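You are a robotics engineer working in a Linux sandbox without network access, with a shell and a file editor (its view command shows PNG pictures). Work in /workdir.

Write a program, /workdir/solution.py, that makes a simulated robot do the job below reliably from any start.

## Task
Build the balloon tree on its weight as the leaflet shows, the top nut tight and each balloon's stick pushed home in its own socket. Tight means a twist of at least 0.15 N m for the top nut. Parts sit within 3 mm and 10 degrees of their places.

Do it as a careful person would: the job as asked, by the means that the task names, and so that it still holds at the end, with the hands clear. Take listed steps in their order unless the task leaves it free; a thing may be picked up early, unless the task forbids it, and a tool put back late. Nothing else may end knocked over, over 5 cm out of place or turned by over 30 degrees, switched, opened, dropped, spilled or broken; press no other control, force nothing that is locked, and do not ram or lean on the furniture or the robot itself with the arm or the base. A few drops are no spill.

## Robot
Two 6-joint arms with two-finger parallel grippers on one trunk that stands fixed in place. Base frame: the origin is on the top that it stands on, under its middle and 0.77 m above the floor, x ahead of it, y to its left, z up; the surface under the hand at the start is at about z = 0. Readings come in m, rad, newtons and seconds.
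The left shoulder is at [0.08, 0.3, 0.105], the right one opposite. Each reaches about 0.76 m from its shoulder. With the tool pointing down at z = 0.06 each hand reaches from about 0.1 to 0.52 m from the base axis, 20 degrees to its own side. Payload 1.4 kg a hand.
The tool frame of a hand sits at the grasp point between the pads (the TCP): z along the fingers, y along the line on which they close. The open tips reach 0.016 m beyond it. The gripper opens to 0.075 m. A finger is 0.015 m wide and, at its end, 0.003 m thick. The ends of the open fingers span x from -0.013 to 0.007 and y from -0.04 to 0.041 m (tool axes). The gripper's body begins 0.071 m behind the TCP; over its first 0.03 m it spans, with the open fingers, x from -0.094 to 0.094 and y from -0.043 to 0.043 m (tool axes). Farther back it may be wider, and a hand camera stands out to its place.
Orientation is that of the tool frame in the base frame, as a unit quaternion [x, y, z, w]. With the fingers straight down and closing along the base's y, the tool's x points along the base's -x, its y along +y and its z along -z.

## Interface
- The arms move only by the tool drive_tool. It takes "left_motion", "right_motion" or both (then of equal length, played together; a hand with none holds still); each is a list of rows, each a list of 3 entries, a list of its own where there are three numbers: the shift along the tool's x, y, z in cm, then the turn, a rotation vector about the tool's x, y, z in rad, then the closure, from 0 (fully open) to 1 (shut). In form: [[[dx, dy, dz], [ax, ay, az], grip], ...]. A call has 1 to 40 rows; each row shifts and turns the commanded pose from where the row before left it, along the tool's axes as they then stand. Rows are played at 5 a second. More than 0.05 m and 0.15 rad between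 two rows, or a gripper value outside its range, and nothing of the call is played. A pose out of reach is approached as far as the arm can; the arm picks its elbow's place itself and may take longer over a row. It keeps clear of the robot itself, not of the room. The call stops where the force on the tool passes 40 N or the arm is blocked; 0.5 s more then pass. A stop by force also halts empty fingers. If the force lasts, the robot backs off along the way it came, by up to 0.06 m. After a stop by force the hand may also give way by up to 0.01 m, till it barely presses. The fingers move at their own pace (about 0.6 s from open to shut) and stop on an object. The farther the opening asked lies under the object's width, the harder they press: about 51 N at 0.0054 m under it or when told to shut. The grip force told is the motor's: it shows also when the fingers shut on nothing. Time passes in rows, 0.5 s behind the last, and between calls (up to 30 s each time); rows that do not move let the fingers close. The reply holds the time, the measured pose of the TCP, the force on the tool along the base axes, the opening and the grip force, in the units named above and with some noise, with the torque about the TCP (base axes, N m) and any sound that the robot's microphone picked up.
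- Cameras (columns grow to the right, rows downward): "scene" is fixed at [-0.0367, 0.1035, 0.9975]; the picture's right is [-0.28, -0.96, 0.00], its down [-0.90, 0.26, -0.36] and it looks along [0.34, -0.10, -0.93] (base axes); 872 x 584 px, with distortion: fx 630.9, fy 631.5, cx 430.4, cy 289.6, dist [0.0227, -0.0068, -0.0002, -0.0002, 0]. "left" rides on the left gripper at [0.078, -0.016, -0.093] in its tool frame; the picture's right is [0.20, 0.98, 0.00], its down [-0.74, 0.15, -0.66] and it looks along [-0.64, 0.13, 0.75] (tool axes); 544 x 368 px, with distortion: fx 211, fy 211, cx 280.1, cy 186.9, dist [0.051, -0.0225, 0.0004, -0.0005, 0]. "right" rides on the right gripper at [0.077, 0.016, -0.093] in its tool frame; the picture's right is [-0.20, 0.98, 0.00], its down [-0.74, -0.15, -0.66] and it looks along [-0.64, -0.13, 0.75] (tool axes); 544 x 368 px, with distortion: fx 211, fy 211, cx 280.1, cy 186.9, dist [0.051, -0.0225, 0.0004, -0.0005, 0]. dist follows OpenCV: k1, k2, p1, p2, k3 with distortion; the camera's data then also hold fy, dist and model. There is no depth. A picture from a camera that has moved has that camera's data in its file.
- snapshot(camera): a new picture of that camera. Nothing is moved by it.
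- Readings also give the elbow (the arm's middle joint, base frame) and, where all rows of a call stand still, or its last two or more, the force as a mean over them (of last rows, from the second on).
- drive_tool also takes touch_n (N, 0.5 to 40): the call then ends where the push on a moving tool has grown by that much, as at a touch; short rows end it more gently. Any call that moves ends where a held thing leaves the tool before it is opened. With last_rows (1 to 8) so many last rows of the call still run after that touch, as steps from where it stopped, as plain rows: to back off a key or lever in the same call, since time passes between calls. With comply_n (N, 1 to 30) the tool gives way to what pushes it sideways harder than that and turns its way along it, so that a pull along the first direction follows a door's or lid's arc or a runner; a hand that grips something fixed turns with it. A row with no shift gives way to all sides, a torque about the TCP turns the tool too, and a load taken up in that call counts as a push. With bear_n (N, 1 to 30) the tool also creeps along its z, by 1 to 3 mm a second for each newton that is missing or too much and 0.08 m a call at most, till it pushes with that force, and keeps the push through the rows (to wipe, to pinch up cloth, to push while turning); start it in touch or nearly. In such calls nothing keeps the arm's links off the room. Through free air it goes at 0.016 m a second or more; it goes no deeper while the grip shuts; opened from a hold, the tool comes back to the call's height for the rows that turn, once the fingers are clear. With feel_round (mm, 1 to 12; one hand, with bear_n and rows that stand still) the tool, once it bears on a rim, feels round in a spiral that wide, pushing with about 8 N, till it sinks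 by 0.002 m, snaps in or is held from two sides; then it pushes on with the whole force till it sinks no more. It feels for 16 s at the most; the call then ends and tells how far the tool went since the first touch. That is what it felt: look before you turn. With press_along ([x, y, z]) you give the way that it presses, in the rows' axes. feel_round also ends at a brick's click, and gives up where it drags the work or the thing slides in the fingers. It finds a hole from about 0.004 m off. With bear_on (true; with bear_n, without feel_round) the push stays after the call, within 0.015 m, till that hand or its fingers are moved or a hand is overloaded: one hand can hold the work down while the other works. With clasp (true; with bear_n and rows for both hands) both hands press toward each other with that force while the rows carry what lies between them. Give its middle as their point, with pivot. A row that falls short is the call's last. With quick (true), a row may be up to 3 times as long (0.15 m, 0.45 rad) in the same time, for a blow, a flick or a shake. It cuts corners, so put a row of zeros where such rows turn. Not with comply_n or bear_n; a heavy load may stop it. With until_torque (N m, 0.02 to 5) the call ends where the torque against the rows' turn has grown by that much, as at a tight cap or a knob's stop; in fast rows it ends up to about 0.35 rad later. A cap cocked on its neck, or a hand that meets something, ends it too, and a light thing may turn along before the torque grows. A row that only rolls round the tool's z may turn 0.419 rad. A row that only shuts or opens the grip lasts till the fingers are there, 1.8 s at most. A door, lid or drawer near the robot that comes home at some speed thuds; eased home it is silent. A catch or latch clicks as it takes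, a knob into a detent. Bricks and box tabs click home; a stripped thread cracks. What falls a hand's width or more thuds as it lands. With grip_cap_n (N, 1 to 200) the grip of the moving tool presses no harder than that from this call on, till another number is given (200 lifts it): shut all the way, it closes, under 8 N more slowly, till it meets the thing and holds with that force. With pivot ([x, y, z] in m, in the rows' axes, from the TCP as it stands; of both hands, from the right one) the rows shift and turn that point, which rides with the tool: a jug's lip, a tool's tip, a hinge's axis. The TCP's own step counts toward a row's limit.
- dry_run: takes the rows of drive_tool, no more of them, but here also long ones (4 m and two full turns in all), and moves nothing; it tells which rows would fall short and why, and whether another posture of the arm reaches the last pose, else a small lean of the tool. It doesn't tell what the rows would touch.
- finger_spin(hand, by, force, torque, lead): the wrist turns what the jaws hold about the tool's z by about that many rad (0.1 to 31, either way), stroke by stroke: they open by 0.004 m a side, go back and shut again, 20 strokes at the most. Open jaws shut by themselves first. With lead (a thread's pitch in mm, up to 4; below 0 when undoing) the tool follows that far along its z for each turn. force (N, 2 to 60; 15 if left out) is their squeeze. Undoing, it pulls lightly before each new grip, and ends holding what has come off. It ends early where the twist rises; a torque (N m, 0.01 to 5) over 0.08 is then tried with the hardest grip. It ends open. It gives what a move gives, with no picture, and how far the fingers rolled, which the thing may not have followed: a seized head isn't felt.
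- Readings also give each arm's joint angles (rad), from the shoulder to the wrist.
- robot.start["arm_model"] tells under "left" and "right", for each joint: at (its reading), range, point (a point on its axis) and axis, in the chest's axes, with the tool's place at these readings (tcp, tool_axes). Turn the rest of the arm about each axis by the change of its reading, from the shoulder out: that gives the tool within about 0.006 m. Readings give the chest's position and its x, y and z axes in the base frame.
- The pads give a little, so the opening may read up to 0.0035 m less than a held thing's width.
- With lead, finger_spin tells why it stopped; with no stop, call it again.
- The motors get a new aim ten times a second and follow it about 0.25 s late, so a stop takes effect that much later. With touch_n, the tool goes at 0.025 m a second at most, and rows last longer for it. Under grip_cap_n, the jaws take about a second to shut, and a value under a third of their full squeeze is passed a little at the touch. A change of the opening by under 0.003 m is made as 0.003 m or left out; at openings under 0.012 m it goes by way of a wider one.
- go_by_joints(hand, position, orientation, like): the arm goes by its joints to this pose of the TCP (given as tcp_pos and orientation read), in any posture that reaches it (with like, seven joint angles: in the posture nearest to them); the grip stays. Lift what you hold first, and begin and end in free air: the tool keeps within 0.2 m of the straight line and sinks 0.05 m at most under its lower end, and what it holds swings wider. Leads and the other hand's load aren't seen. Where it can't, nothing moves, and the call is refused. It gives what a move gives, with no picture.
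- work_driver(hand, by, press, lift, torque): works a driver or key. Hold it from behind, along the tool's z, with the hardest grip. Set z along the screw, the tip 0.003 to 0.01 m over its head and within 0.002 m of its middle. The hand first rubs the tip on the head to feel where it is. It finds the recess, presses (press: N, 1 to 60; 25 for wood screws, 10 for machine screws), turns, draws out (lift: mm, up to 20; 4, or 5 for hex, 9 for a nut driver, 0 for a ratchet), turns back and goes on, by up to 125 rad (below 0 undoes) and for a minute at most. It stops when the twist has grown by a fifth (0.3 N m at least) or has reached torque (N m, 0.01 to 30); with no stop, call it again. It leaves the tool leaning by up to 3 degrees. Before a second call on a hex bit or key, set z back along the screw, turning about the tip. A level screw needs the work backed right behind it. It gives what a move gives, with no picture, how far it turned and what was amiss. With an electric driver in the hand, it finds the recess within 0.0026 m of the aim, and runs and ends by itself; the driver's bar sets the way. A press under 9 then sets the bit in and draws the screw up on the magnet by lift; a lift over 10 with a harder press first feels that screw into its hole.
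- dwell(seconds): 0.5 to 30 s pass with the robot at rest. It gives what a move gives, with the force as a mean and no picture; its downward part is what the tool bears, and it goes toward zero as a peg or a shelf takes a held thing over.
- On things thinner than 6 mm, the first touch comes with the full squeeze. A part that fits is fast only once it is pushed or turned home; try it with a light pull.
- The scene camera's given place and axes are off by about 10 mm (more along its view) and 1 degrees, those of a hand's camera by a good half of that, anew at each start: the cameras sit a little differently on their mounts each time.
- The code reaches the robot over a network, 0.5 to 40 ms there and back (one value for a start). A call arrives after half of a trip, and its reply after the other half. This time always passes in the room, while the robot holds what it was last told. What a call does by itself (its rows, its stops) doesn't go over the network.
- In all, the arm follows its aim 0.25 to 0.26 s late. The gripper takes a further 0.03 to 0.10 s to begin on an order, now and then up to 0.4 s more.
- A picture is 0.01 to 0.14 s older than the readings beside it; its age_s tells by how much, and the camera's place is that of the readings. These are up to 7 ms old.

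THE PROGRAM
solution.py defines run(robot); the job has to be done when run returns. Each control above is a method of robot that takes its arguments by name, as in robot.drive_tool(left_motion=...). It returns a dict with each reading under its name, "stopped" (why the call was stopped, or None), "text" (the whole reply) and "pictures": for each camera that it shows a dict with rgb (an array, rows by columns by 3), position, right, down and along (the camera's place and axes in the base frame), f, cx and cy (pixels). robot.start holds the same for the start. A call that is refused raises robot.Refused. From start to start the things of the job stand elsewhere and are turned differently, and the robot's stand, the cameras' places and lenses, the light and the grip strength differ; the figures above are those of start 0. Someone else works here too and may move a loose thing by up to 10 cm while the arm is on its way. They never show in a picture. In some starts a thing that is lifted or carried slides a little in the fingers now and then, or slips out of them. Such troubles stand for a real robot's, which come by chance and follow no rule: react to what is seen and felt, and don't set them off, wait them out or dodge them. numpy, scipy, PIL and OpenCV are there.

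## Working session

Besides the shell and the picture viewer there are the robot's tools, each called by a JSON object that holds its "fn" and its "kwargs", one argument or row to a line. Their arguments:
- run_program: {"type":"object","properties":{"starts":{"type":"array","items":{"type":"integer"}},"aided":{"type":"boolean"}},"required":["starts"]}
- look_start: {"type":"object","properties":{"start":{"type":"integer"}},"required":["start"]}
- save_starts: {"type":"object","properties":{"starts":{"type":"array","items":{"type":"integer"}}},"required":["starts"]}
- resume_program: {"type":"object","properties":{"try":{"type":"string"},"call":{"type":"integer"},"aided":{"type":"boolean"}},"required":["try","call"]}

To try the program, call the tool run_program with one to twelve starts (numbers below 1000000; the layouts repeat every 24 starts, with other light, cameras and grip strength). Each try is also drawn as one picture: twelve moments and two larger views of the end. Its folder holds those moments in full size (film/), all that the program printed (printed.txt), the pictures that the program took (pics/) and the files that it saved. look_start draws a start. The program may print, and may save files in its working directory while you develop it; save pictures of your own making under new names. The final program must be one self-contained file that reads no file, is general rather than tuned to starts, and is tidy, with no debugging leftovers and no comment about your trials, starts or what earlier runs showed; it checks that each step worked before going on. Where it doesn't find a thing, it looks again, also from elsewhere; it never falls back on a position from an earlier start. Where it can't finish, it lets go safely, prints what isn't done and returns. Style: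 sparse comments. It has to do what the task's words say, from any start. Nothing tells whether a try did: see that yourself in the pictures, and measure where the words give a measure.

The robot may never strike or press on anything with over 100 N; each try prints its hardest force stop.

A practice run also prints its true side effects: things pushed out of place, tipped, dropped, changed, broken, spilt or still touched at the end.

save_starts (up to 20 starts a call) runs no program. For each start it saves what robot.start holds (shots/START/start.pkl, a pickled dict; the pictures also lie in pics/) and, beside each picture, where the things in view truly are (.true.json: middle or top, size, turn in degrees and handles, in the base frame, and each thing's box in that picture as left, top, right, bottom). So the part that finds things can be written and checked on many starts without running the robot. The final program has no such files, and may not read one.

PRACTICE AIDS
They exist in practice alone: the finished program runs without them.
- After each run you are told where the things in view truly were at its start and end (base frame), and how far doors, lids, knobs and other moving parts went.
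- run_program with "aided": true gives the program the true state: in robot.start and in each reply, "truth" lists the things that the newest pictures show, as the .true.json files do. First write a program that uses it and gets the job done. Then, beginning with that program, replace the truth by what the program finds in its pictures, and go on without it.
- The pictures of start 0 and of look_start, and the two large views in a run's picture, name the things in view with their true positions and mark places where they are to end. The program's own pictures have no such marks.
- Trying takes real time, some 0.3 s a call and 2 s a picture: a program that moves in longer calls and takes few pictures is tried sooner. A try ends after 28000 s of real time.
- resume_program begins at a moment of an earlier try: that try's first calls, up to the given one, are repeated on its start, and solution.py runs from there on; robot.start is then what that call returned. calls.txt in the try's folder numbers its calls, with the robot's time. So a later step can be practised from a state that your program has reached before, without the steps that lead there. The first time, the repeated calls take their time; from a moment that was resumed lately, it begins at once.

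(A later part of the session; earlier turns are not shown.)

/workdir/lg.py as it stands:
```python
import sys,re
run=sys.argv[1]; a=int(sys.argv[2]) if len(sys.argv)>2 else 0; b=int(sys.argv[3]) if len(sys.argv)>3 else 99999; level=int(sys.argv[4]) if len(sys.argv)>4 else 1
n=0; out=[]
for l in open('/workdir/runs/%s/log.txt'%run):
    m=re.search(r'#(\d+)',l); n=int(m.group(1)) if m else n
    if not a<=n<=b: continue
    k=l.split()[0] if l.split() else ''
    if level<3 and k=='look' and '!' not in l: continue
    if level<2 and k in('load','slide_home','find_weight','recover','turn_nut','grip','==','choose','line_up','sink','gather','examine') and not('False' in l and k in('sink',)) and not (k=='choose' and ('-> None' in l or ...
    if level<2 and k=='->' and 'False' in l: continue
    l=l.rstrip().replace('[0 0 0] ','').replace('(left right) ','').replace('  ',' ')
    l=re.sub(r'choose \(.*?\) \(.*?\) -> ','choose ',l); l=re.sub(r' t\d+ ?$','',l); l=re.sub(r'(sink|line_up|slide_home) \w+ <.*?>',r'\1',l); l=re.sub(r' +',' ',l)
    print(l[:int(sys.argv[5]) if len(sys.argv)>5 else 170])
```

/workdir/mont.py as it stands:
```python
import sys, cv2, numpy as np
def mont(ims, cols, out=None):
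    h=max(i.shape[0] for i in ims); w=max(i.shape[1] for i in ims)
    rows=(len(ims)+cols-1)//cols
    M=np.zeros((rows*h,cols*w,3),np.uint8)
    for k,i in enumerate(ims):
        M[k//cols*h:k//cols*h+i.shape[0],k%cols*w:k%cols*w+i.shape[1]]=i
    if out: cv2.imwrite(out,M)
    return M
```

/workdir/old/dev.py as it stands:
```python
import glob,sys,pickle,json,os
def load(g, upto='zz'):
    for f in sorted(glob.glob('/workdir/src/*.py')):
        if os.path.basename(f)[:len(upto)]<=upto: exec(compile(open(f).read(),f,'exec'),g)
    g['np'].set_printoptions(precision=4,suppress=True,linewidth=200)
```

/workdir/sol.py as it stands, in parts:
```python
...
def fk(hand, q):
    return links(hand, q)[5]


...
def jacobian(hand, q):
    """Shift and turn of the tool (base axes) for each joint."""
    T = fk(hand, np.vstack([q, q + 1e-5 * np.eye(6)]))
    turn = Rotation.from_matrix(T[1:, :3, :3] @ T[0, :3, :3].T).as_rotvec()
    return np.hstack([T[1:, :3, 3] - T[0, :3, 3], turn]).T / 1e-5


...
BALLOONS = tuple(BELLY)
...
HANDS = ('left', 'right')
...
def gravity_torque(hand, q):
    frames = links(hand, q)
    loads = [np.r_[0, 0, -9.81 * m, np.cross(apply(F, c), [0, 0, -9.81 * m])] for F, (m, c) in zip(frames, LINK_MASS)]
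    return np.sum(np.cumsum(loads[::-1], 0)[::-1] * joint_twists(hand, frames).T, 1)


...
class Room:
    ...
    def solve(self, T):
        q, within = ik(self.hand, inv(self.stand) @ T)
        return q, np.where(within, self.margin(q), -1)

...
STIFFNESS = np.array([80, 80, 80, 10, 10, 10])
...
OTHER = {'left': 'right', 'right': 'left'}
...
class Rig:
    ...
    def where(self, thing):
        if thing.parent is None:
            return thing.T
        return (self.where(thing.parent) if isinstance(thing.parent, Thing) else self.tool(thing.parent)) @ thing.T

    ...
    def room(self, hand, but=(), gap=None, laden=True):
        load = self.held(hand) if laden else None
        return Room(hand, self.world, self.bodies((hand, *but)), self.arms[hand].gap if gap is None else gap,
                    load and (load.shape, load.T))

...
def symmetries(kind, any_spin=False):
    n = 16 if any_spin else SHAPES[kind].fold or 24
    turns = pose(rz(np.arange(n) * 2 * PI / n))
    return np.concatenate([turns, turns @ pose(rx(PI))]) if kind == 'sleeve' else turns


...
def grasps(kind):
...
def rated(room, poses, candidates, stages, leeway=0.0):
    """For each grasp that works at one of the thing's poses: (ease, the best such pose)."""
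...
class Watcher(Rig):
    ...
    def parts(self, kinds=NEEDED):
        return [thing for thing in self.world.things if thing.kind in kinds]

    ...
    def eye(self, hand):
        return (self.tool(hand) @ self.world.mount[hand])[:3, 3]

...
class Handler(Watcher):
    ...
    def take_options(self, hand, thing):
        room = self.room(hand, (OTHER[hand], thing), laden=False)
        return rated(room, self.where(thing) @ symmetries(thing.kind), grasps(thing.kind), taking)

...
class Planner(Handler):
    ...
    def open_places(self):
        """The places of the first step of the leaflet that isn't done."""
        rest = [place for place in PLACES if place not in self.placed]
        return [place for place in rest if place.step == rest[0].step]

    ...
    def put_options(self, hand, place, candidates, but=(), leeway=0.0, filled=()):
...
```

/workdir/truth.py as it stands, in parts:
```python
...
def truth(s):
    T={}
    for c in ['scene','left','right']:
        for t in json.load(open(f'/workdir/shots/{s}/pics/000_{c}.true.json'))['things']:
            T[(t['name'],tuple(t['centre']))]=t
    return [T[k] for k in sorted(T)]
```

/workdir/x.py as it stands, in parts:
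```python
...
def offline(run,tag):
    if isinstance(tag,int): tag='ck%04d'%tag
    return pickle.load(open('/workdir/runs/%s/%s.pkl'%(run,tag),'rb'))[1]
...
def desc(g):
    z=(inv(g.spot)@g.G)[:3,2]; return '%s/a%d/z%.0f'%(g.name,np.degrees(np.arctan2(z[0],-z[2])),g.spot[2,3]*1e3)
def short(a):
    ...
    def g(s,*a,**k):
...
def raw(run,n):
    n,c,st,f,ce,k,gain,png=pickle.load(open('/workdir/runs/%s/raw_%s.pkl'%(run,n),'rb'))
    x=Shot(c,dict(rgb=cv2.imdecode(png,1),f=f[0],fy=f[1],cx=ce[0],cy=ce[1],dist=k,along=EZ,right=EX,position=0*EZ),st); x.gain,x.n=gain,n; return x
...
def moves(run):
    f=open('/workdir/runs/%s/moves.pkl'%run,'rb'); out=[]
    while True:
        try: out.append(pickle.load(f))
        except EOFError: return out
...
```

View /workdir/v/a.png

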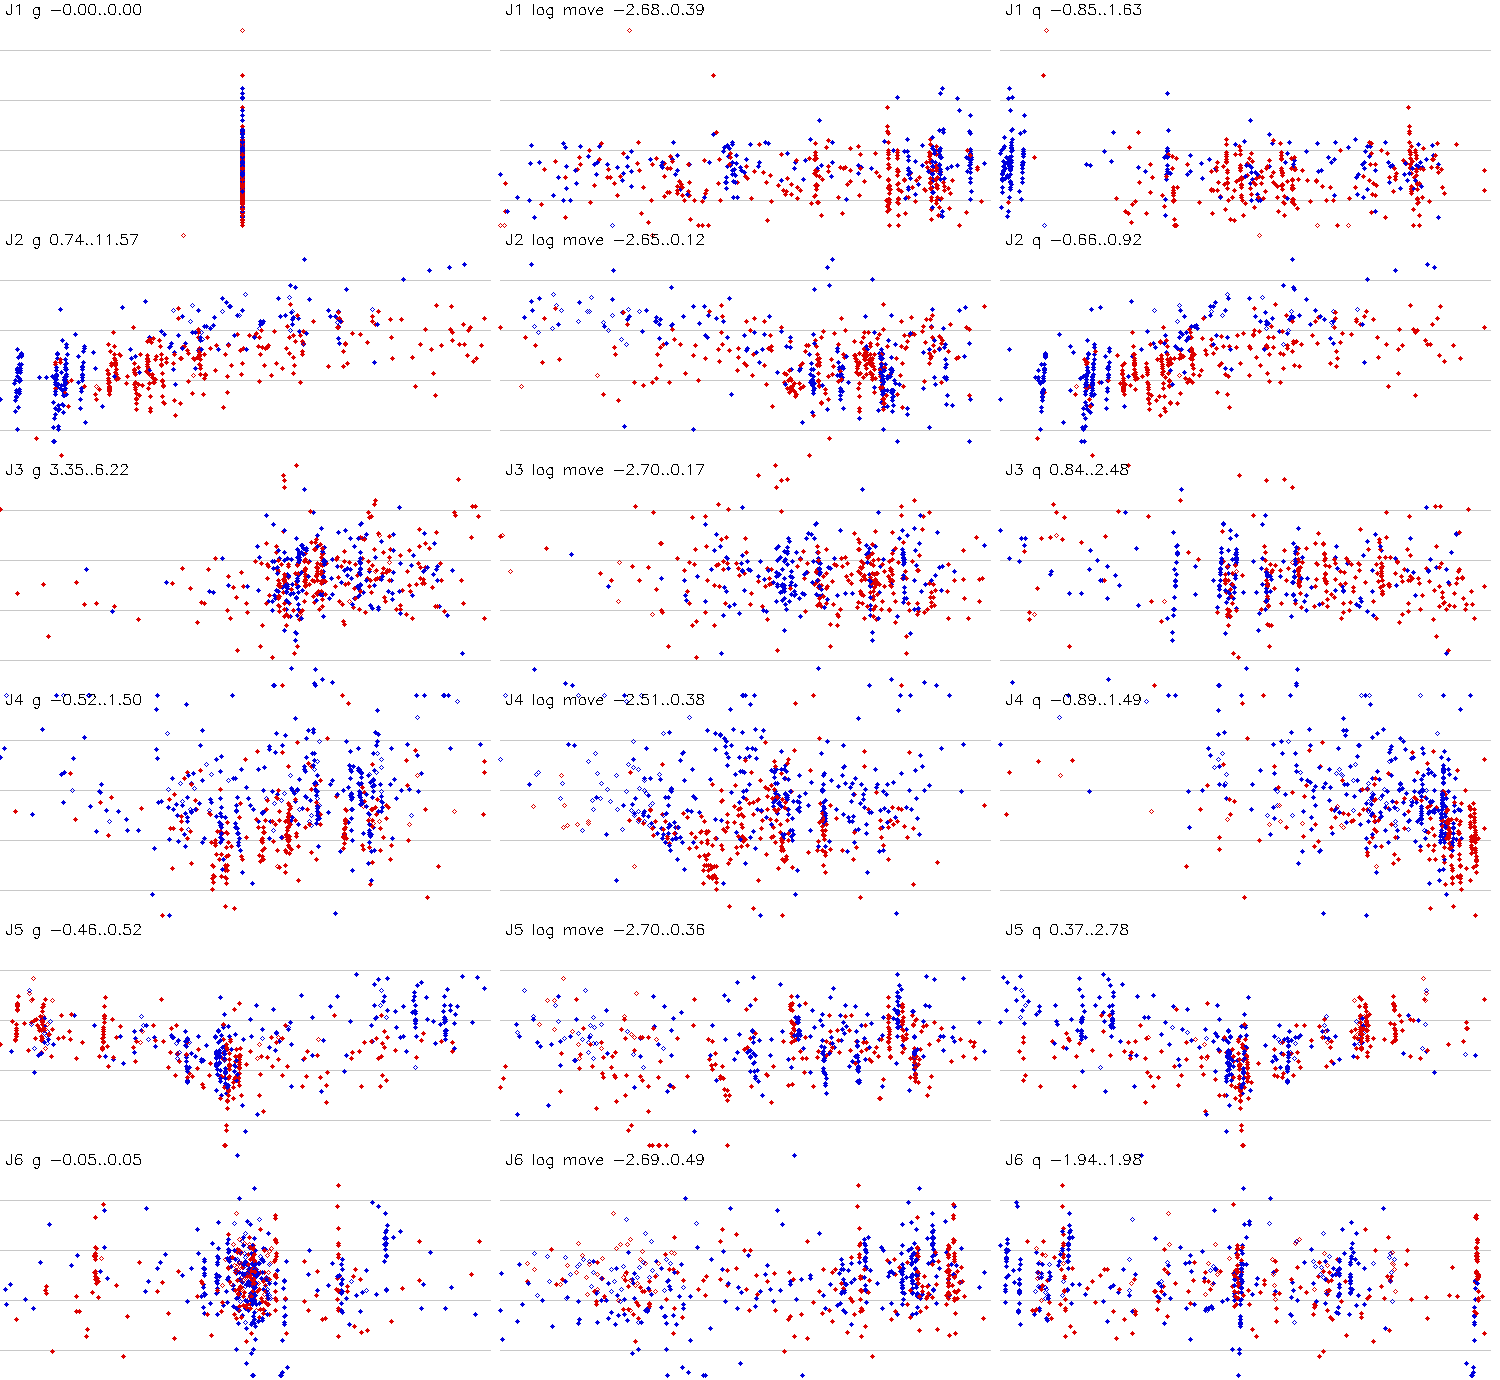

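```bash
cd /workdir && cat > t47.py <<'E'
from x import *
np.set_printoptions(precision=1,suppress=True,linewidth=220)
def data(pat):
  D={}
  for run in sorted(glob.glob(pat)):
    run=run[5:]
    for m in moves(run):
        by=m['by']
        if any(k in by for k in ('recover','lean')): break
        if any(k in by for k in ('sink','slide_home','lean','tighten','turn_nut','run_nut','brace','stand_weight','fetch')) : continue
        h=m['h']; A=np.vstack([m['a0'],m['aims']]); S=np.zeros(6)
        for j in range(6):
            d=np.diff(A[:,j]); nz=np.flatnonzero(np.abs(d)>1e-4)
            if not len(nz): continue
            s=np.sign(d[nz[-1]]); k=len(d)
            while k>0 and d[k-1]*s>=-1e-4: k-=1
            run_len=abs(A[-1,j]-A[k,j]); moved=(m['q'][j]-m['q0'][j])*s
            if k==0 and moved>0.002 or run_len>0.06: S[j]=s
        if S.any(): D.setdefault((run,h),[]).append((m,S))
  return D
if __name__=='__main__':
  D=data('runs/036_*'); RES=[[] for _ in range(6)]
  for (run,h),L in D.items():
    X=[];Y=[];JJ=[]
    for m,S in L:
        q=m['q']; J=jacobian(h,q); p=fk(h,q)[:3,3]-[.4,.3 if h=='left' else -.3,.13]
        A=np.eye(6); A[:3,3:]=np.cross(np.eye(3),p).T
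        B=np.linalg.solve(J,A); g=gravity_torque(h,q)
        for j in np.flatnonzero(S):
            x=np.zeros(18); x[:6]=-B[j]; x[6+j]=S[j]; x[12+j]=g[j]/STIFFNESS[j]
            X.append(x); Y.append(m['aims'][-1][j]-q[j]-S[j]*.12*abs(g[j])/STIFFNESS[j]); JJ.append(j)
    X,Y,JJ=map(np.array,(X,Y,JJ)); out=''
    for cols in (np.arange(6,18),np.arange(18)):
        x=X[:,cols]; pr=np.diag(1/np.r_[[.01]*3,[.02]*3,[.05]*6,[.1]*6][cols]**2)
        c=np.linalg.solve(x.T@x/.004**2+pr,x.T@Y/.004**2); r=Y-x@c
        out+=' sd%s'%np.array([r[JJ==j].std()*1e3 for j in range(6)])
    print(run[4:],h[0],out,'d',c[:6]*1e3,'F',c[6:12]*1e3,'g',c[12:16]*100)
E
python t47.py
```

```text
start0 l  sd[2.4 3.4 4.1 3.5 7.1 4.8] sd[2.7 3.4 3.9 3.5 6.9 4.2] d [-0.8  0.7 -0.4  2.2  3.1 -0. ] F [ 3.7  7.8 10.   5.7 11.4 12.3] g [ 0.  -3.2  0.2  2.7]
start0 r  sd[2.9 2.4 4.9 3.7 4.7 3.6] sd[2.6 2.3 4.8 3.6 4.2 3.5] d [-0.6  0.2 -0.9 -0.6  4.3  0.7] F [ 5.1  7.   6.7  6.6  9.3 11.2] g [ 0.   1.   1.5 -0.9]
start2 l  sd[4.6 2.7 6.8 6.4 6.  5.6] sd[4.4 2.4 6.2 5.5 5.7 5.1] d [-1.5 -0.3 -1.8  1.4  5.1 -0.1] F [ 6.8  8.5  9.   4.2 11.8 12.5] g [ 0.  -2.4  4.4 -0.2]
start2 r  sd[1.9 3.3 6.9 5.6 5.4 3.5] sd[2.  3.5 6.4 5.1 4.9 3.5] d [-0.3  0.3  0.6 -1.1  2.1  1.1] F [ 7.9  7.6  8.9  9.  11.5 12.8] g [ 0.  -2.1 -8.3  7.1]
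start3 l  sd[3.5 4.6 4.1 4.8 3.9 5.8] sd[3.4 3.6 3.3 4.3 3.9 5.4] d [-0.9 -0.6 -1.6  0.3  2.6 -0.5] F [ 6.   6.   6.9  7.2  9.6 15.1] g [ 0.  -2.9  5.8 -4. ]
start3 r  sd[3.6 3.6 4.7 7.3 3.2 6.5] sd[3.2 3.2 4.6 7.  3.2 5.9] d [ 0.1  0.5  1.8 -0.1 -3.4 -0. ] F [ 5.2  8.   9.1  6.9 12.5 15.2] g [ 0.  -7.1 -7.6  0.4]
start4 l  sd[3.8 4.8 5.9 6.1 3.1 6.6] sd[3.7 4.  5.8 5.8 3.1 5.7] d [-0.8  0.2  0.6  2.1 -0.9  0.4] F [ 5.8  6.1  7.5  4.  14.2 13.2] g [ 0.  -6.  -1.6  0.4]
start4 r  sd[4.  3.4 5.2 7.1 4.  5.5] sd[3.3 3.3 4.2 6.4 3.6 5.5] d [ 0.6  0.1  1.   1.   0.9 -1.8] F [ 5.   8.8  7.2  9.5 14.3 14.2] g [ 0.  -2.7 -8.1  1. ]
start5 l  sd[4.5 2.6 3.5 5.8 5.  6. ] sd[4.4 2.6 3.9 5.4 4.6 6. ] d [-0.3 -0.1  0.1  1.3  2.1 -0.3] F [ 5.1  5.1  9.4  3.4 11.3 16.9] g [ 0.   1.5 -5.7  3.2]
start5 r  sd[4.  3.5 4.5 5.9 3.9 5.4] sd[4.1 3.6 3.6 5.4 4.1 5.5] d [ 0.3 -0.2  1.2 -0.1 -1.1  0.7] F [ 6.4  7.3  8.   8.9 12.3 13.1] g [ 0.  -1.7 -9.7  1.4]
start9 l  sd[5.  3.6 4.5 4.5 3.3 6. ] sd[4.7 2.9 4.2 3.8 3.1 5.3] d [-0.5 -0.6  0.8  1.3 -0.8 -0.8] F [ 7.5  5.8  8.1  3.2 11.3 15.1] g [ 0.  -0.8 -2.5  0.3]
start9 r  sd[3.9 3.2 3.7 4.3 2.6 8.6] sd[4.1 3.1 3.7 4.3 2.6 8.2] d [-0.6  0.6 -0.7 -0.2  1.7  1.7] F [ 7.8  7.5  9.8  5.3 10.4 13.4] g [ 0.  -1.8  2.8 -4.5]
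```

```bash
cd /workdir && cat > t48.py <<'E'
from t47 import *
D=data('runs/036_*')
L=[(run,h,m,S) for (run,h),l in D.items() for m,S in l]
R=[]
for run,h,m,S in L:
    if S[3]: R.append(((m['aims'][-1][3]-m['q'][3])*S[3]*1e3,run,h,m,S))
R.sort(key=lambda r:-r[0])
for lag,run,h,m,S in R[:26]:
    print('%.0f'%lag,run[9:],h[0],m['n'],m['by'][-3:-1],len(m['aims']),'q',m['q'],'g4 %.2f'%gravity_torque(h,m['q'])[3],'lag',(m['aims'][-1]-m['q'])*1e3,'dq',((m['q']-m['q0'])*1e3).round()[1:4],'gap%.0f'%(m['gap']*1e3))
E
python t48.py
```

```text
57 4 r 352 ['line_up', 'put'] 2 q [ 1.4 -0.   2.4 -0.6  2.7  0.3] g4 1.21 lag [ 11.6  20.3  18.3 -56.6  18.5 -30.5] dq [  22.   42. -101.] gap23
53 3 r 432 ['put', 'advance'] 4 q [ 0.5 -0.2  2.3  0.4  0.4 -0.8] g4 0.90 lag [-11.6  -6.7 -30.8  53.1 -27.7 -44.5] dq [ -5. -55. 227.] gap34
35 4 r 353 ['put', 'advance'] 1 q [ 1.4 -0.   2.4 -0.6  2.7  0.3] g4 1.22 lag [  4.4   6.4   7.5 -34.7   4.6  18.3] dq [  2.   4. -42.] gap23
32 3 r 423 ['line_up', 'put'] 2 q [ 0.6 -0.2  2.3  0.2  0.5 -0.6] g4 1.04 lag [ -6.7   3.4  22.8 -31.7 -22.   20.2] dq [  1.  33. -31.] gap25
31 3 r 409 ['line_up', 'put'] 2 q [ 0.7 -0.2  2.3  0.2  0.5 -0.6] g4 1.06 lag [ -7.2 -15.9  19.4 -31.2 -24.9  15.7] dq [ -1.  50. -64.] gap25
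30 9 r 131 ['tour', 'locate'] 12 q [ 0.6 -0.   1.6  1.1  2.1  1.9] g4 0.92 lag [ -0.4  11.4 -10.8 -29.9  12.7   8. ] dq [ 301. -168. -276.] gap75
30 2 l 110 ['put', 'advance'] 4 q [ 0.7 -0.   2.1  0.7  1.  -0.9] g4 0.72 lag [-10.  -16.2 -25.2  29.7 -13.  -16.3] dq [-57. -38. 119.] gap30
29 5 r 110 ['line_up', 'put'] 1 q [ 0.9  0.1  1.8  0.5  1.2 -0.2] g4 1.17 lag [ 10.2  18.2  16.  -29.3  10.9   1.6] dq [-0. 13. -8.] gap21
29 3 l 255 ['measure', 'put'] 27 q [ 1.6 -0.6  2.4  0.6  2.5  0.9] g4 1.04 lag [  2.1 -16.3  25.6 -29.1  12.5   3.1] dq [-282.  174.  180.] gap14
29 4 r 166 ['line_up', 'put'] 2 q [ 1.3  0.3  1.9  0.9  2.2 -1.6] g4 0.31 lag [  6.2  13.1  23.5 -29.   24.2   8.4] dq [18. 18. -9.] gap37
29 3 l 167 ['line_up', 'put'] 2 q [ 1.1 -0.2  1.9  0.8  1.7  0.3] g4 0.97 lag [ -3.5   6.2  23.5 -28.6   8.9 -16.7] dq [ 11.  18. -23.] gap21
29 9 r 96 ['locate', 'advance'] 4 q [-0.8 -0.4  1.6  1.2  1.5 -0. ] g4 1.11 lag [ -7.7  -0.3  10.2 -28.6  -8.2 -10.9] dq [-28.  18. -99.] gap75
28 4 l 347 ['measure', 'put'] 19 q [ 0.5 -0.5  2.4  0.1  1.3  0.5] g4 1.35 lag [  0.6  -1.6   8.5 -28.4 -22.3  11.7] dq [  -61.   824. -1085.] gap14
28 2 r 35 ['sweep'] 12 q [ 0.  -0.1  1.4  1.3  1.6  0. ] g4 0.94 lag [ -9.3   4.5  -4.  -27.9 -13.6 -14. ] dq [ 254. -321. -147.] gap75
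28 3 l 300 ['measure', 'put'] 17 q [ 0.3  0.2  1.4  1.2  0.5 -1.8] g4 0.55 lag [  2.2  21.  -25.7  27.8 -19.6 -28.9] dq [ 590. -778.  459.] gap14
28 3 r 424 ['put', 'advance'] 1 q [ 0.6 -0.2  2.3  0.2  0.5 -0.6] g4 1.05 lag [ -4.4   3.1  11.2 -27.5 -20.6   8.1] dq [  0.   0. -11.] gap25
27 9 r 74 ['sweep'] 12 q [ 0.6 -0.   1.6  1.2  2.2  1.9] g4 0.79 lag [  5.   13.3 -14.9 -27.4  16.6  14.5] dq [ 278. -157. -254.] gap75
26 5 r 27 ['sweep'] 12 q [-0.8 -0.1  1.8  1.3  0.8  1.9] g4 0.38 lag [  1.5   5.7 -13.4 -26.3 -17.    3.6] dq [ 154. -113.  -19.] gap75
26 3 r 395 ['put', 'advance'] 1 q [ 0.7 -0.2  2.3  0.2  0.5 -0.6] g4 1.07 lag [  4.7 -15.7  11.8 -26.3   7.1  21.3] dq [-1. -0. -3.] gap25
26 4 r 363 ['put', 'advance'] 4 q [ 1.5 -0.1  2.4 -0.5  2.8  0.3] g4 1.17 lag [ 11.4 -16.4  13.8  26.1  24.3  16.1] dq [-58.  26.  90.] gap32
26 4 r 213 ['line_up', 'put'] 3 q [1.1 0.2 1.5 1.  1.8 0.5] g4 0.79 lag [ 11.6 -23.7  21.7 -26.   15.7 -10. ] dq [-11.  57. -37.] gap13
26 4 r 214 ['put', 'advance'] 1 q [1.1 0.2 1.5 1.  1.8 0.5] g4 0.80 lag [  5.  -28.4   9.5 -25.9 -15.8  -5.8] dq [ -1.   2. -10.] gap13
25 4 r 167 ['put', 'advance'] 1 q [ 1.3  0.3  1.9  0.9  2.2 -1.6] g4 0.34 lag [  4.1  10.4  10.1 -25.3  20.8   6.4] dq [ -0.   1. -18.] gap37
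25 0 l 14 ['sweep'] 12 q [ 0.  -0.1  1.4  1.3  1.6  0. ] g4 0.93 lag [ -6.3   3.9  -9.2 -25.2 -12.1 -11.6] dq [ 254. -313. -155.] gap75
25 2 r 87 ['measure', 'put'] 29 q [0.5 0.4 1.9 0.5 0.5 0.1] g4 0.68 lag [  4.7  22.7 -26.6  25.   15.7 -13.2] dq [ 397. -571.  420.] gap14
25 3 l 389 ['measure', 'put'] 20 q [ 1.3 -0.3  2.1  0.8  2.4  0.9] g4 0.75 lag [-11.3 -15.5  20.7 -24.9  12.9 -23.5] dq [ 290. -216.  243.] gap14
```

```bash
cd /workdir && cat > t49.py <<'E'
from t47 import *
D=data('runs/036_*')
ks=np.arange(1,700,.25)
for j in range(6):
  P={0:[],1:[]}; pairs=[]
  for (run,h),L in D.items():
    R=np.array([(m['q'][j],S[j],(m['aims'][-1][j]-m['q'][j])*S[j],gravity_torque(h,m['q'])[j],m['t']) for m,S in L if S[j]])
    X=np.c_[np.ones(len(R)),R[:,1]]; y=R[:,2]-.12*abs(R[:,3])/STIFFNESS[j]; r=y-X@np.linalg.lstsq(X,y,rcond=None)[0]; r=np.clip(r,-.012,.012)
    for a in range(len(R)):
        for b in range(a): pairs.append((abs(R[a,0]-R[b,0]),R[a,1]==R[b,1],r[a]*r[b]/r.var(),abs(R[a,4]-R[b,4])))
    if len(R)>25:
      for mode in (0,1):
        z=r*(R[:,1] if mode else 1); P[mode].append(np.abs(np.exp(1j*ks[:,None]*R[:,0])@z)**2/np.sum(z*z))
  s=''
  for mode in (0,1):
    p=np.mean(P[mode],0); s+=' mode%d peak k=%.1f p=%.1f'%(mode,ks[p.argmax()],p.max())
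  A=np.array(pairs); bins=[0,.002,.005,.01,.02,.04,.08,.16,.3]
  print('J',j+1,s,'\n  corr same',np.array([10*A[(A[:,0]>=a)&(A[:,0]<b)&(A[:,1]==1),2].mean() for a,b in zip(bins,bins[1:])]),'opp',np.array([10*A[(A[:,0]>=a)&(A[:,0]<b)&(A[:,1]==0),2].mean() for a,b in zip(bins,bins[1:])]),'near in time',(10*A[(A[:,3]<4)&(A[:,1]==1),2].mean()).round(1))
E
python t49.py 2>&1 | grep -v Warn
```

```text
J 1  mode0 peak k=182.2 p=3.4 mode1 peak k=246.5 p=4.6 
  corr same [ 3.8  4.   0.3 -3.3  1.   0.4 -0.8 -0.2] opp [-2.1 -6.5  2.6  0.6  0.2  0.4  0.3 -0.7] near in time 2.1
J 2  mode0 peak k=265.5 p=3.1 mode1 peak k=12.2 p=2.9 
  corr same [ 2.3  2.7 -0.2  0.9  0.7  0.3 -0.2 -1.1] opp [ 0.8 -6.5 -2.3 -2.1 -2.1  0.5  0.5  0.9] near in time 3.5
J 3  mode0 peak k=153.8 p=2.5 mode1 peak k=344.2 p=2.7 
  corr same [ 1.9  1.5 -1.7  0.6 -0.6 -1.1 -0.3 -0.5] opp [-3.3 -0.5 -0.2 -1.2 -1.7 -0.2 -0.3  0.3] near in time 0.9
J 4  mode0 peak k=324.8 p=2.9 mode1 peak k=309.0 p=2.6 
  corr same [ 2.5  1.1  0.   0.9 -2.2  0.7  0.2 -1.5] opp [ 3.1 -2.4  3.9 -0.9  0.5  0.4  0.1  0.3] near in time 3.5
J 5  mode0 peak k=4.2 p=6.0 mode1 peak k=2.0 p=4.3 
  corr same [4.7 3.  1.2 1.3 3.3 1.2 2.6 2.2] opp [-0.7 -0.3  0.5  1.1  0.9  1.8  0.   1.3] near in time 3.3
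J 6  mode0 peak k=149.0 p=2.9 mode1 peak k=2.8 p=3.8 
  corr same [ 3.1  2.2  2.1  0.7 -0.5  1.4  0.7 -0.7] opp [-4.9 -0.4 -0.9 -2.6 -1.7  0.6 -0.4  0.4] near in time 2.8
```

```bash
cd /workdir && for s in 3 4; do python lg.py 036_start$s 0 999 2 | sed '/^Traceback/,$d' | grep -v -e '^==' -e 'turn_nut' -e gather -e '^ *load' -e ' grip' -e examine -e fetched | cut -c1-125 | sed 's/TRUE.*//; s/ gap/ g/; s/line_up -> rel/L/; s/sink /S/' ; done | awk '/^ ?(L|S)/{printf "%s ", $0; next}{print}' | cut -c1-330 | sed 's/ -> True rel//g; s/slide_home/H/g' | grep -v '^take'
```

```text
survey #0
stand_weight #91
 best_stand -> [220 0 0] yaw -150 from [372 -2 0] yaw -166, [0.51 0.47 0.86 0.72 0.91 0.91 0.86 0.89 0.68 0.83 0.73 0.88 0.37
 take right weight rod/a24/z70 [372 -2 0] #91
 take left weight rod/a24/z70 [231 4 0] #106
choose (<lower sleeve> sleeve left body/a36/z4 [ 235 -196 30] None) #145
choose (<lower sleeve> sleeve left held/a27/z0 None None) #159
put left <lower sleeve> #159
 L[-0. 0.1 97.7 -0.2 -0.5 1.1] g20.6 F[ 2 -1 0] #173  S0.0846 3[-0.1 -1.8 80.7 -0.3 0.5 -0.1] g20.6 F[ 1 -1 3] #174  S0.0746 3[-0.1 -0.9 77.4 0.2 -0.2 -0.2] g20.6 F[ 0 -3 4] #175  S0 3[-0.1 -0.3 0.2 0.2 0. 0.2] g20.6 F[2 1 4] #176  H[ 0.6 0.4 0. 0.6 -0.2 0.3] g20.6 F[ 0 1 
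 -> off [ 0.2 0.2 0.2 0.4 0.1 -0. ] 
choose (<bow> bow right dome/a-11/z8 [ 230 -265 18] None) effort #187
choose (<bow> bow right held/a-9/z0 None None) #200
put right <bow> #200
 L[ 0. -0.4 15.3 -0.4 0.6 -1.8] g37.8 F[1 5 0] #216  S0.0045 1[ 0.6 0.4 2.7 -0.1 -0.2 -0.1] g37.8 F[-1 2 4] #217  S0 1[ 0.5 0. -0.1 -0.2 0.1 0. ] g37.8 F[1 0 4] #218  H[-0.5 0.6 -0.4 0.9 1.3 0.1] g37.8 F[-1 1 2] #222
 -> off [-0. 0.1 -0.4 0.1 0.1 0.1] 
choose (<four-socket hub> hub4 right socket/a-24/z17 [ 381 -183 19] None) #237
choose (<four-socket hub> hub4 right held/a-18/z0 None None) #250
put right <four-socket hub> #250
 L[ 0.4 -0.3 71.2 -0.2 -0.2 -0.2] g12.6 F[-2 -1 0] #268  S0.0613 3[ 1.1 -1. 57.6 -0.6 -0.5 0.1] g12.6 F[4 6 5] #269  S0.0513 3[ 0. -0.4 47.5 -0.5 -0.2 -0. ] g12.6 F[3 5 4] #270  S0 3[-0.3 -0. 0. 0.2 -0.1 -0. ] g12.6 F[ 1 -1 5] #271  H[-0.4 0.3 -0. 0.1 0.1 0.2] g12.6 F[-1 -
 -> off [-0.1 -0.1 -0. -0.1 -0.2 0.4] 
choose (<upper sleeve> sleeve right body/a24/z4 [ 443 -240 11] None) #282
choose (<upper sleeve> sleeve right held/a17/z0 None None) #295
put right <upper sleeve> #295
 L[-0.2 0.4 55.4 0.1 -0.2 0.7] g20.6 F[1 2 1] #309  S0.0436 3[ 0.8 -0.9 42.6 -0.3 -0.2 -0.2] g20.6 F[2 7 4] #310  S0.0336 3[-0.3 -0.6 31.8 -0.2 0.1 0. ] g20.6 F[1 5 4] #311  S0 3[-0.3 -0.2 -0. -0.1 0. -0.1] g20.6 F[2 0 5] #312  H[-0. -0.2 -0.1 -0.3 -0. 0.1] g20.6 F[-1 0 1]
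 -> off [ 0.5 0. -0.2 0.3 0.6 -0.3] 
choose (<two-socket hub> hub2 right socket/a-11/z14 [ 299 -150 19] None) #331
choose (<two-socket hub> hub2 right held/a20/z0 None None) #343
put right <two-socket hub> #343
 L[ 0.2 0.2 32.9 0. -0.1 -0.1] g12.6 F[2 5 2] #353  S0.0203 3[-1.3 -0.5 19.4 -0.2 0.3 0. ] g12.6 F[1 5 3] #354  S0.0103 3[-0.3 -0.3 9.3 -0.1 0.2 0. ] g12.6 F[1 5 3] #355  S0 3[-0.3 0. -0.3 -0.1 0.2 0.1] g12.6 F[2 4 3] #356  H[-0.4 -0.2 -0.7 0.2 0.2 -0.1] g12.6 F[-2 -4 -2] 
 -> off [ 0.3 -0. -0.7 -0.2 0.2 0. ] 
choose (<top nut> nut right body/a72/z0 [ 258 -147 32] None) #375
choose (<top nut> nut right held/a0/z0 None None) #387
put right <top nut> #387
 L[ 0.4 0.2 13.6 -0.2 0.4 -0.5] g24.8 F[4 0 0] #399  S0.0072 1[-0.5 0.1 9.6 0.5 0.2 0.3] g24.8 F[-1 -1 5] #400  H -> False rel[-0.3 0.5 9.8 0.7 0.4 0.1] g24.8 F[-1 -1 5] #402
 L[ 0.3 0.4 14. 0.1 0.2 -0.1] g24.8 F[4 2 0] #413  S0.0072 1[-0.3 0.2 9.5 0.2 -0.1 0.2] g24.8 F[ 0 -2 6] #414  H -> False rel[-0. 0.2 9.7 0.7 -0.2 -0.1] g24.8 F[ 0 -2 6] #416
 L[ 0.2 0.3 15.7 0. -0.4 -0.2] g24.8 F[-1 0 2] #426  S0.0072 1[ 0.1 0.3 7.8 -0. -0.4 0.1] g24.8 F[-1 0 6] #427  H[-0. 0.7 7.9 -0.4 -0.3 -0.3] g24.8 F[-1 0 6] #429
 -> off [ 0.2 -0.3 7.5 0.5 0. -1.6] 
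screw_nut #436
 brace right [-37 73 45] 12 #437
 tighten left 0.1 -> True Mz [0.1, 0.11, 0.1, -0.07, -0.08, 0.04, -0.01, 0.33, 0.24, 0.36, 0.44, 0.01] #528
choose (<right purple heart> purple right body/a24/z106 [212 160 5] (stick/a84/z41 [462 -99 40])) #546
choose (<right purple heart> purple right held/a24/z0 None (stick/a84/z41 [371 -73 84])) #559
hand_over right stick/a84/z41 [371 -73 84] #559
choose (<right purple heart> purple left held/a-79/z0 None None) #579
put left <right purple heart> #579
 L[ 0.3 -0.4 22.8 -0.9 -0.8 -1.1] g4.6 F[-3 1 0] #590  S0.01 1[-0.2 0.5 11.6 -0.1 0. -0.7] g4.6 F[0 0 4] #591  S0 1[-0.6 0.3 0.7 -0.2 -0.1 -0.7] g4.6 F[ 0 -1 3] #592  H[-0.6 0.1 0.3 -0.3 0.3 -0.5] g4.6 F[-1 1 -3] #596
 -> off [ 0.2 -0.1 1.3 4. 0.4 179. ] 
choose (<left purple heart> purple left body/a-11/z106 [353 272 5] (stick/a84/z41 [ 495 -238 130])) #603
choose (<left purple heart> purple left held/a-12/z0 None (stick/a84/z41 [ 521 -160 101])) #617
hand_over left stick/a84/z41 [ 521 -160 101] #617
choose (<left purple heart> purple right held/a71/z0 None None) #638
put right <left purple heart> #638
 L[-0.1 0.2 21.7 0.1 0.5 -0.4] g4.6 F[-2 -1 0] #652  S0.01 1[ 0.3 0.3 6.2 -0.1 0.9 0.1] g4.6 F[8 2 2] #653  S0 1[ 0.1 0.3 0.2 0.1 0.4 -0.1] g4.6 F[7 1 1] #654  H[ 0.4 0.7 1.2 0.2 -0.4 -0. ] g4.6 F[-3 1 -2] #658
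 -> off [ -0.1 0.1 1.6 -3.8 -0.3 179.6] 
choose None spin effort #665
recover #666
survey #0
stand_weight #48
 best_stand -> [280 40 0] yaw -15 from [325 49 0] yaw -12, [0.68 0.61 0.89 0.65 0.91 0.86 0.85 0.73 0.89 0.91 0.81 0.91 0.91]
 take left weight rod/a36/z70 [325 49 0] #48
choose (<lower sleeve> sleeve left body/a36/z4 [ 279 -214 30] None) #87
choose (<lower sleeve> sleeve left held/a-36/z0 None None) #101
put left <lower sleeve> #101
 L[-0.3 0. 96.1 0.1 0. 0.4] g20.5 F[ 1 1 -2] #115  S0.0846 3[ 1.4 -0.9 81.8 -0.4 -0.5 -0.1] g20.5 F[ 4 -6 3] #116  S0.0746 3[ 0.5 -0.6 71.9 -0.1 -0.2 0.1] g20.5 F[ 3 -6 4] #117  S0 3[ 0.3 0.4 -0.1 0.1 0. 0.1] g20.5 F[0 0 4] #118  H[-0.3 0.1 -0.8 0.3 -1.9 -0.3] g20.5 F[0 0 
 -> off [ 0.1 -0.1 -0.1 0.1 -0.5 -0.1] 
choose (<bow> bow right dome/a-35/z8 [ 231 -217 18] None) #129
choose (<bow> bow right held/a0/z0 None None) #143
put right <bow> #143
 L[-0.2 -0.2 17.5 0.5 -0.9 -0.5] g37.4 F[1 2 0] #156  S0.0045 1 -> False rel[ 2. -3.5 11.9 -1.4 -0.9 -0.3] g37.4 F[-2 4 8] #159  H -> False rel[ 2. -3.5 11.9 -1.4 -0.9 -0.3] g37.4 F[-2 4 8] #159
 L[-0.1 0. 16.7 -0.1 -0.7 -1.1] g37.1 F[ 0 -2 1] #171  S0.0045 1[-0.9 -0.3 4. -0.1 0.4 -0.1] g37.1 F[0 1 3] #172  S0 1[-0.8 -0.2 0.8 -0.1 0.3 0. ] g37.1 F[0 0 4] #173  H[-0.7 0.5 0.1 0.6 0.2 0. ] g37.1 F[ 0 -1 0] #177
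 -> off [-0.1 -0.1 1. 0. -0.2 89.5] 
choose (<four-socket hub> hub4 right socket/a-24/z17 [ 376 -126 19] None) #192
choose (<four-socket hub> hub4 right held/a18/z0 None None) #204
put right <four-socket hub> #204
 L[-0.4 0.4 71.3 0.2 0.6 1.2] g12.6 F[0 0 1] #222  S0.0613 3[-0.8 0.8 56.8 0.4 0.5 0.2] g12.6 F[4 6 2] #223  S0.0513 3[-0.3 0.4 51.6 0.1 -0.1 0.1] g12.6 F[3 6 3] #224  S0 3[-0.2 0.7 -0.2 0.1 -0.2 0.1] g12.6 F[1 0 5] #225  H[-0. 0.2 0.1 -0.2 -0.5 0. ] g12.6 F[-1 0 0] #229
 -> off [-0.4 -0.1 -0. 0.1 0.1 0.1] 
choose (<upper sleeve> sleeve left body/a24/z4 [445 -33 12] None) #236
choose (<upper sleeve> sleeve left held/a16/z0 None None) #250
put left <upper sleeve> #250
 L[ 0.3 -0.3 54.1 0.4 0.3 -1.2] g20.9 F[ 2 -4 2] #261  S0.0436 3[-1.6 -0.7 41.4 0. 0.3 -0.1] g20.9 F[ 2 -6 3] #262  S0.0336 3[-0.7 -0.2 31.4 0. 0.1 0.1] g20.9 F[ 0 -2 3] #263  S0 3[-0.1 -0.3 -0.6 -0. 0.2 0.2] g20.9 F[1 0 5] #264  H[-0.4 0.1 -0.5 0.1 -0.1 0.2] g20.9 F[1 0 1
 -> off [-0.1 0.5 -0.2 0.2 -0.1 -0.3] 
choose (<two-socket hub> hub2 left socket/a48/z14 [ 300 -100 19] None) #282
choose (<two-socket hub> hub2 left held/a15/z0 None None) #296
put left <two-socket hub> #296
 L[-0.3 -0.1 32.3 -0.5 -0.8 0.6] g12.6 F[ 3 -4 3] #308  S0.0203 3[-2. 0.8 18. 0.1 0.3 0. ] g12.6 F[0 0 2] #309  S0.0103 3[-0.6 0.4 8.9 0.2 0.1 0. ] g12.6 F[ 1 -3 4] #310  S0 3[-0.5 0.2 -0.9 0.1 0.1 0. ] g12.6 F[ 5 -6 3] #311  H[-0.7 0.2 -1. -0.5 0.1 0.1] g12.6 F[0 0 1] #31
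 -> off [-0.3 0.1 -1. -0.5 -0.4 -0.1] 
choose (<top nut> nut right body/a84/z9 [ 279 -271 21] None) #329
choose (<top nut> nut right held/a-13/z0 None None) #342
put right <top nut> #342
 L[ 0.1 -0.3 12.8 0.4 -0.5 1. ] g23.0 F[-1 1 1] #357  S0.0072 1[-0.3 0.7 6.9 0.2 0.1 0.4] g23.0 F[1 0 5] #358  H[-0.1 0.6 7.1 0.2 0. 1.1] g23.0 F[1 0 5] #360
 -> off [-0.4 0.1 7.1 -0.5 -0.1 0.8] 
screw_nut #367
 brace right [ 58 -66 46] 12 #368
 tighten left 0.09 -> True Mz [0.07, 0.08, 0.09, -0.04, -0.08, 0.12, 0.08, 0.31, 0.22, 0.36, 0.34, 0.06] #464
choose (<right purple heart> purple right body/a84/z106 [198 224 5] None) #482
choose (<right purple heart> purple right held/a84/z0 None None) #494
put right <right purple heart> #494
 L[ 0.4 -0.1 20.4 0.5 0.2 -0.1] g31.0 F[4 9 5] #508  S0.01 1 -> False rel[ 5.5 1.5 18.2 0.8 -2. -0.2] g31.0 F[ 4 5 10] #511  H -> False rel[ 5.5 1.5 18.2 0.8 -2. -0.2] g31.0 F[ 4 5 10] #511
 L[ 0.2 -0.2 18.6 1.6 0.7 -0.3] g31.0 F[4 6 2] #532  S0.01 1[ 0.3 -0.2 6.4 -0. 0.5 -0.1] g31.0 F[0 2 1] #533  S0 1[ 0.7 0.3 2.1 0.3 -0.4 -0. ] g31.0 F[5 9 7] #534  H[ 0.3 0.2 2.1 0.4 -0. 0.1] g31.0 F[2 8 5] #538
 -> off [ 0. 0. 2.1 -0.3 2.2 -0.1] 
choose None spin effort #545
recover #546
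```

```bash
cd /workdir && cat > t50.py <<'E'
from x import *
np.set_printoptions(precision=3,suppress=True,linewidth=220)
for run in ('036_start3','036_start4'):
    ck=sorted(glob.glob('runs/%s/ck0*.pkl'%run))[-2][-10:-4]
    j=offline(run,ck); print(run,ck,[p.name for p in j.open_places()])
    for t in j.parts(BALLOONS):
        if t.parent is None: print(' ',t.kind,t.T[:3,3],'axis',t.T[:3,2],'y',t.T[:3,1],t.sure)
    for p in j.open_places():
        print(p.name,'put',{h:len(j.put_options(h,p,grasps(p.kind))) for h in HANDS})
        for t in j.parts([p.kind]):
            if t.parent is None: print('   take',{h:[desc(g) for g in j.take_options(h,t)][:8] for h in HANDS})
E
python t50.py; ls runs/036_start3/film | head -20
```

```text
036_start3 ck0664 ['star']
  teal [0.426 0.199 0.005] axis [-0.01  -0.013  1.   ] y [-0.999 -0.033 -0.01 ] True
  teal [0.208 0.268 0.005] axis [-0.02  -0.003  1.   ] y [-0.999 -0.031 -0.02 ] True
  pink [0.356 0.163 0.005] axis [-0.043 -0.014  0.999] y [-0.999 -0.029 -0.043] True
  pink [0.279 0.305 0.005] axis [-0.036 -0.003  0.999] y [-0.999 -0.01  -0.036] True
  star [0.416 0.297 0.033] axis [ 0.561  0.807 -0.186] y [0.204 0.083 0.975] True
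star put {'left': 0, 'right': 16}
   take {'left': [], 'right': []}
036_start4 ck0544 ['star', 'left purple heart']
  purple [0.343 0.333 0.005] axis [ 0.03 -0.01  1.  ] y [-0.996 -0.089  0.029] True
  teal [0.215 0.381 0.034] axis [-0.689 -0.707 -0.157] y [-0.17  -0.053  0.984] False
  teal [0.414 0.259 0.005] axis [-0.025 -0.017  1.   ] y [-1.    -0.01  -0.026] True
  pink [0.27  0.368 0.005] axis [-0.025  0.023  0.999] y [-1.    -0.015 -0.024] True
  pink [0.343 0.224 0.005] axis [ 0.001 -0.008  1.   ] y [-0.599 -0.801 -0.006] True
  star [0.422 0.258 0.026] axis [-0.365  0.921  0.139] y [ 0.093 -0.112  0.989] True
star put {'left': 20, 'right': 6}
   take {'left': [], 'right': []}
left purple heart put {'left': 22, 'right': 14}
   take {'left': [], 'right': []}
00_0s.png
01_75s.png
02_128s.png
03_223s.png
04_277s.png
05_441s.png
06_508s.png
07_598s.png
08_726s.png
09_903s.png
10_1022s.png
11_1061s.png
```

```bash
cd /workdir && python - <<'E'
import cv2,glob
from mont import mont
def g(run,k): 
    f=sorted(glob.glob('runs/%s/raw_*%s.pkl'%(run,k)),key=lambda s:int(s.split('_')[-1][:-5])); return f
from x import *
ims=[]
for run in ('036_start3','036_start4'):
    l=[f.split('_')[-1][:-4] for f in g(run,'l')]; s=[f.split('_')[-1][:-4] for f in g(run,'s')]
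    a=raw(run,s[-1]).rgb[...,::-1]; ims.append(cv2.resize(a,(750,502)))
    a=raw(run,l[0 if run[-1]=='4' else 10]).rgb[::-1,::-1,::-1]; ims.append(cv2.resize(a,(750,502)))
mont(ims,2,'v/a.png')
E
```

```text
(no output)
```

View /workdir/v/a.png

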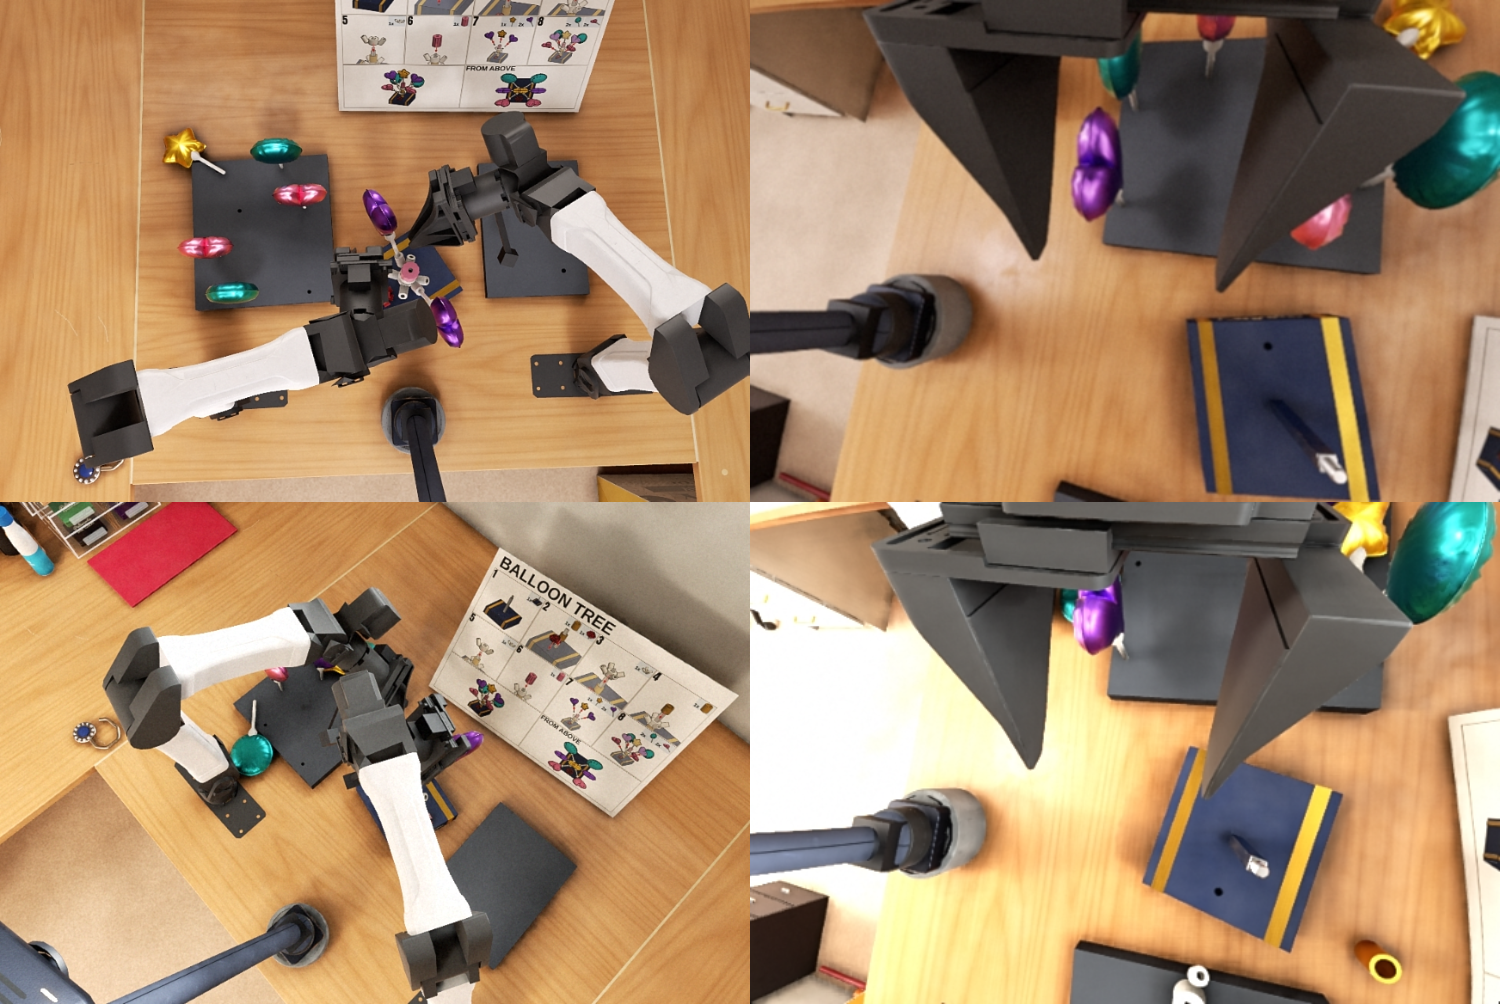

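```bash
cd /workdir && cat > t51.py <<'E'
from x import *
np.set_printoptions(precision=3,suppress=True,linewidth=220)
def why(j,t,h='left'):
    G=grasps(t.kind); P=j.where(t)@symmetries(t.kind)
    def n(but,leeway=0): return len(rated(j.room(h,(OTHER[h],t,*but),laden=False),P,G,taking,leeway))
    others=[o for o in j.parts() if o.parent is None and o is not t]
    print(t.kind,short(t.T),'all',n(()),'leeway',n((),.001),n((),.002),n((),.004),'no parts',n(others),'no slab',n((j.block,)),'nothing',n(j.world.things),'without',{o.kind+short(o.T):n((o,)) for o in others if n((o,))})
    T=np.array([p@g.G for p in P for g in G]); q,m=j.room(h).solve(T); down=T[:,2,2]<-.6
    print('  down',down.sum(),'reach',[(k,(m[down]>k).sum()) for k in (0,.05,.1)])
if __name__=='__main__':
  for run in ('036_start3','036_start4'):
    ck=sorted(glob.glob('runs/%s/ck0*.pkl'%run))[-2][-10:-4]
    j=offline(run,ck)
    for t in j.parts(BALLOONS):
        if t.parent is None and (t.kind in('star','purple') or t.T[2,2]<.9): why(j,t)
  from truth import truth
  print([t for t in truth(3) if 'star' in t['name']])
E
python t51.py
```

```text
star [416 297  33] all 0 leeway 0 0 4 no parts 0 no slab 21 nothing 66 without {}
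  down 232 reach [(0, np.int64(106)), (0.05, np.int64(77)), (0.1, np.int64(70))]
purple [343 333   5] all 0 leeway 2 3 5 no parts 9 no slab 0 nothing 15 without {}
  down 110 reach [(0, np.int64(54)), (0.05, np.int64(44)), (0.1, np.int64(32))]
teal [215 381  34] all 0 leeway 0 0 0 no parts 0 no slab 0 nothing 36 without {}
  down 253 reach [(0, np.int64(120)), (0.05, np.int64(110)), (0.1, np.int64(97))]
star [422 258  26] all 0 leeway 0 0 0 no parts 10 no slab 0 nothing 66 without {'teal[414 259   5]': 2}
  down 171 reach [(0, np.int64(101)), (0.05, np.int64(86)), (0.1, np.int64(78))]
[{'name': 'gold star balloon', 'centre': [0.449, 0.351, 0.021], 'size': [0.075, 0.032, 0.131], 'yaw': 145.0, 'tilt': 100, 'foot_top_z': [-0.01, 0.052]}]
```

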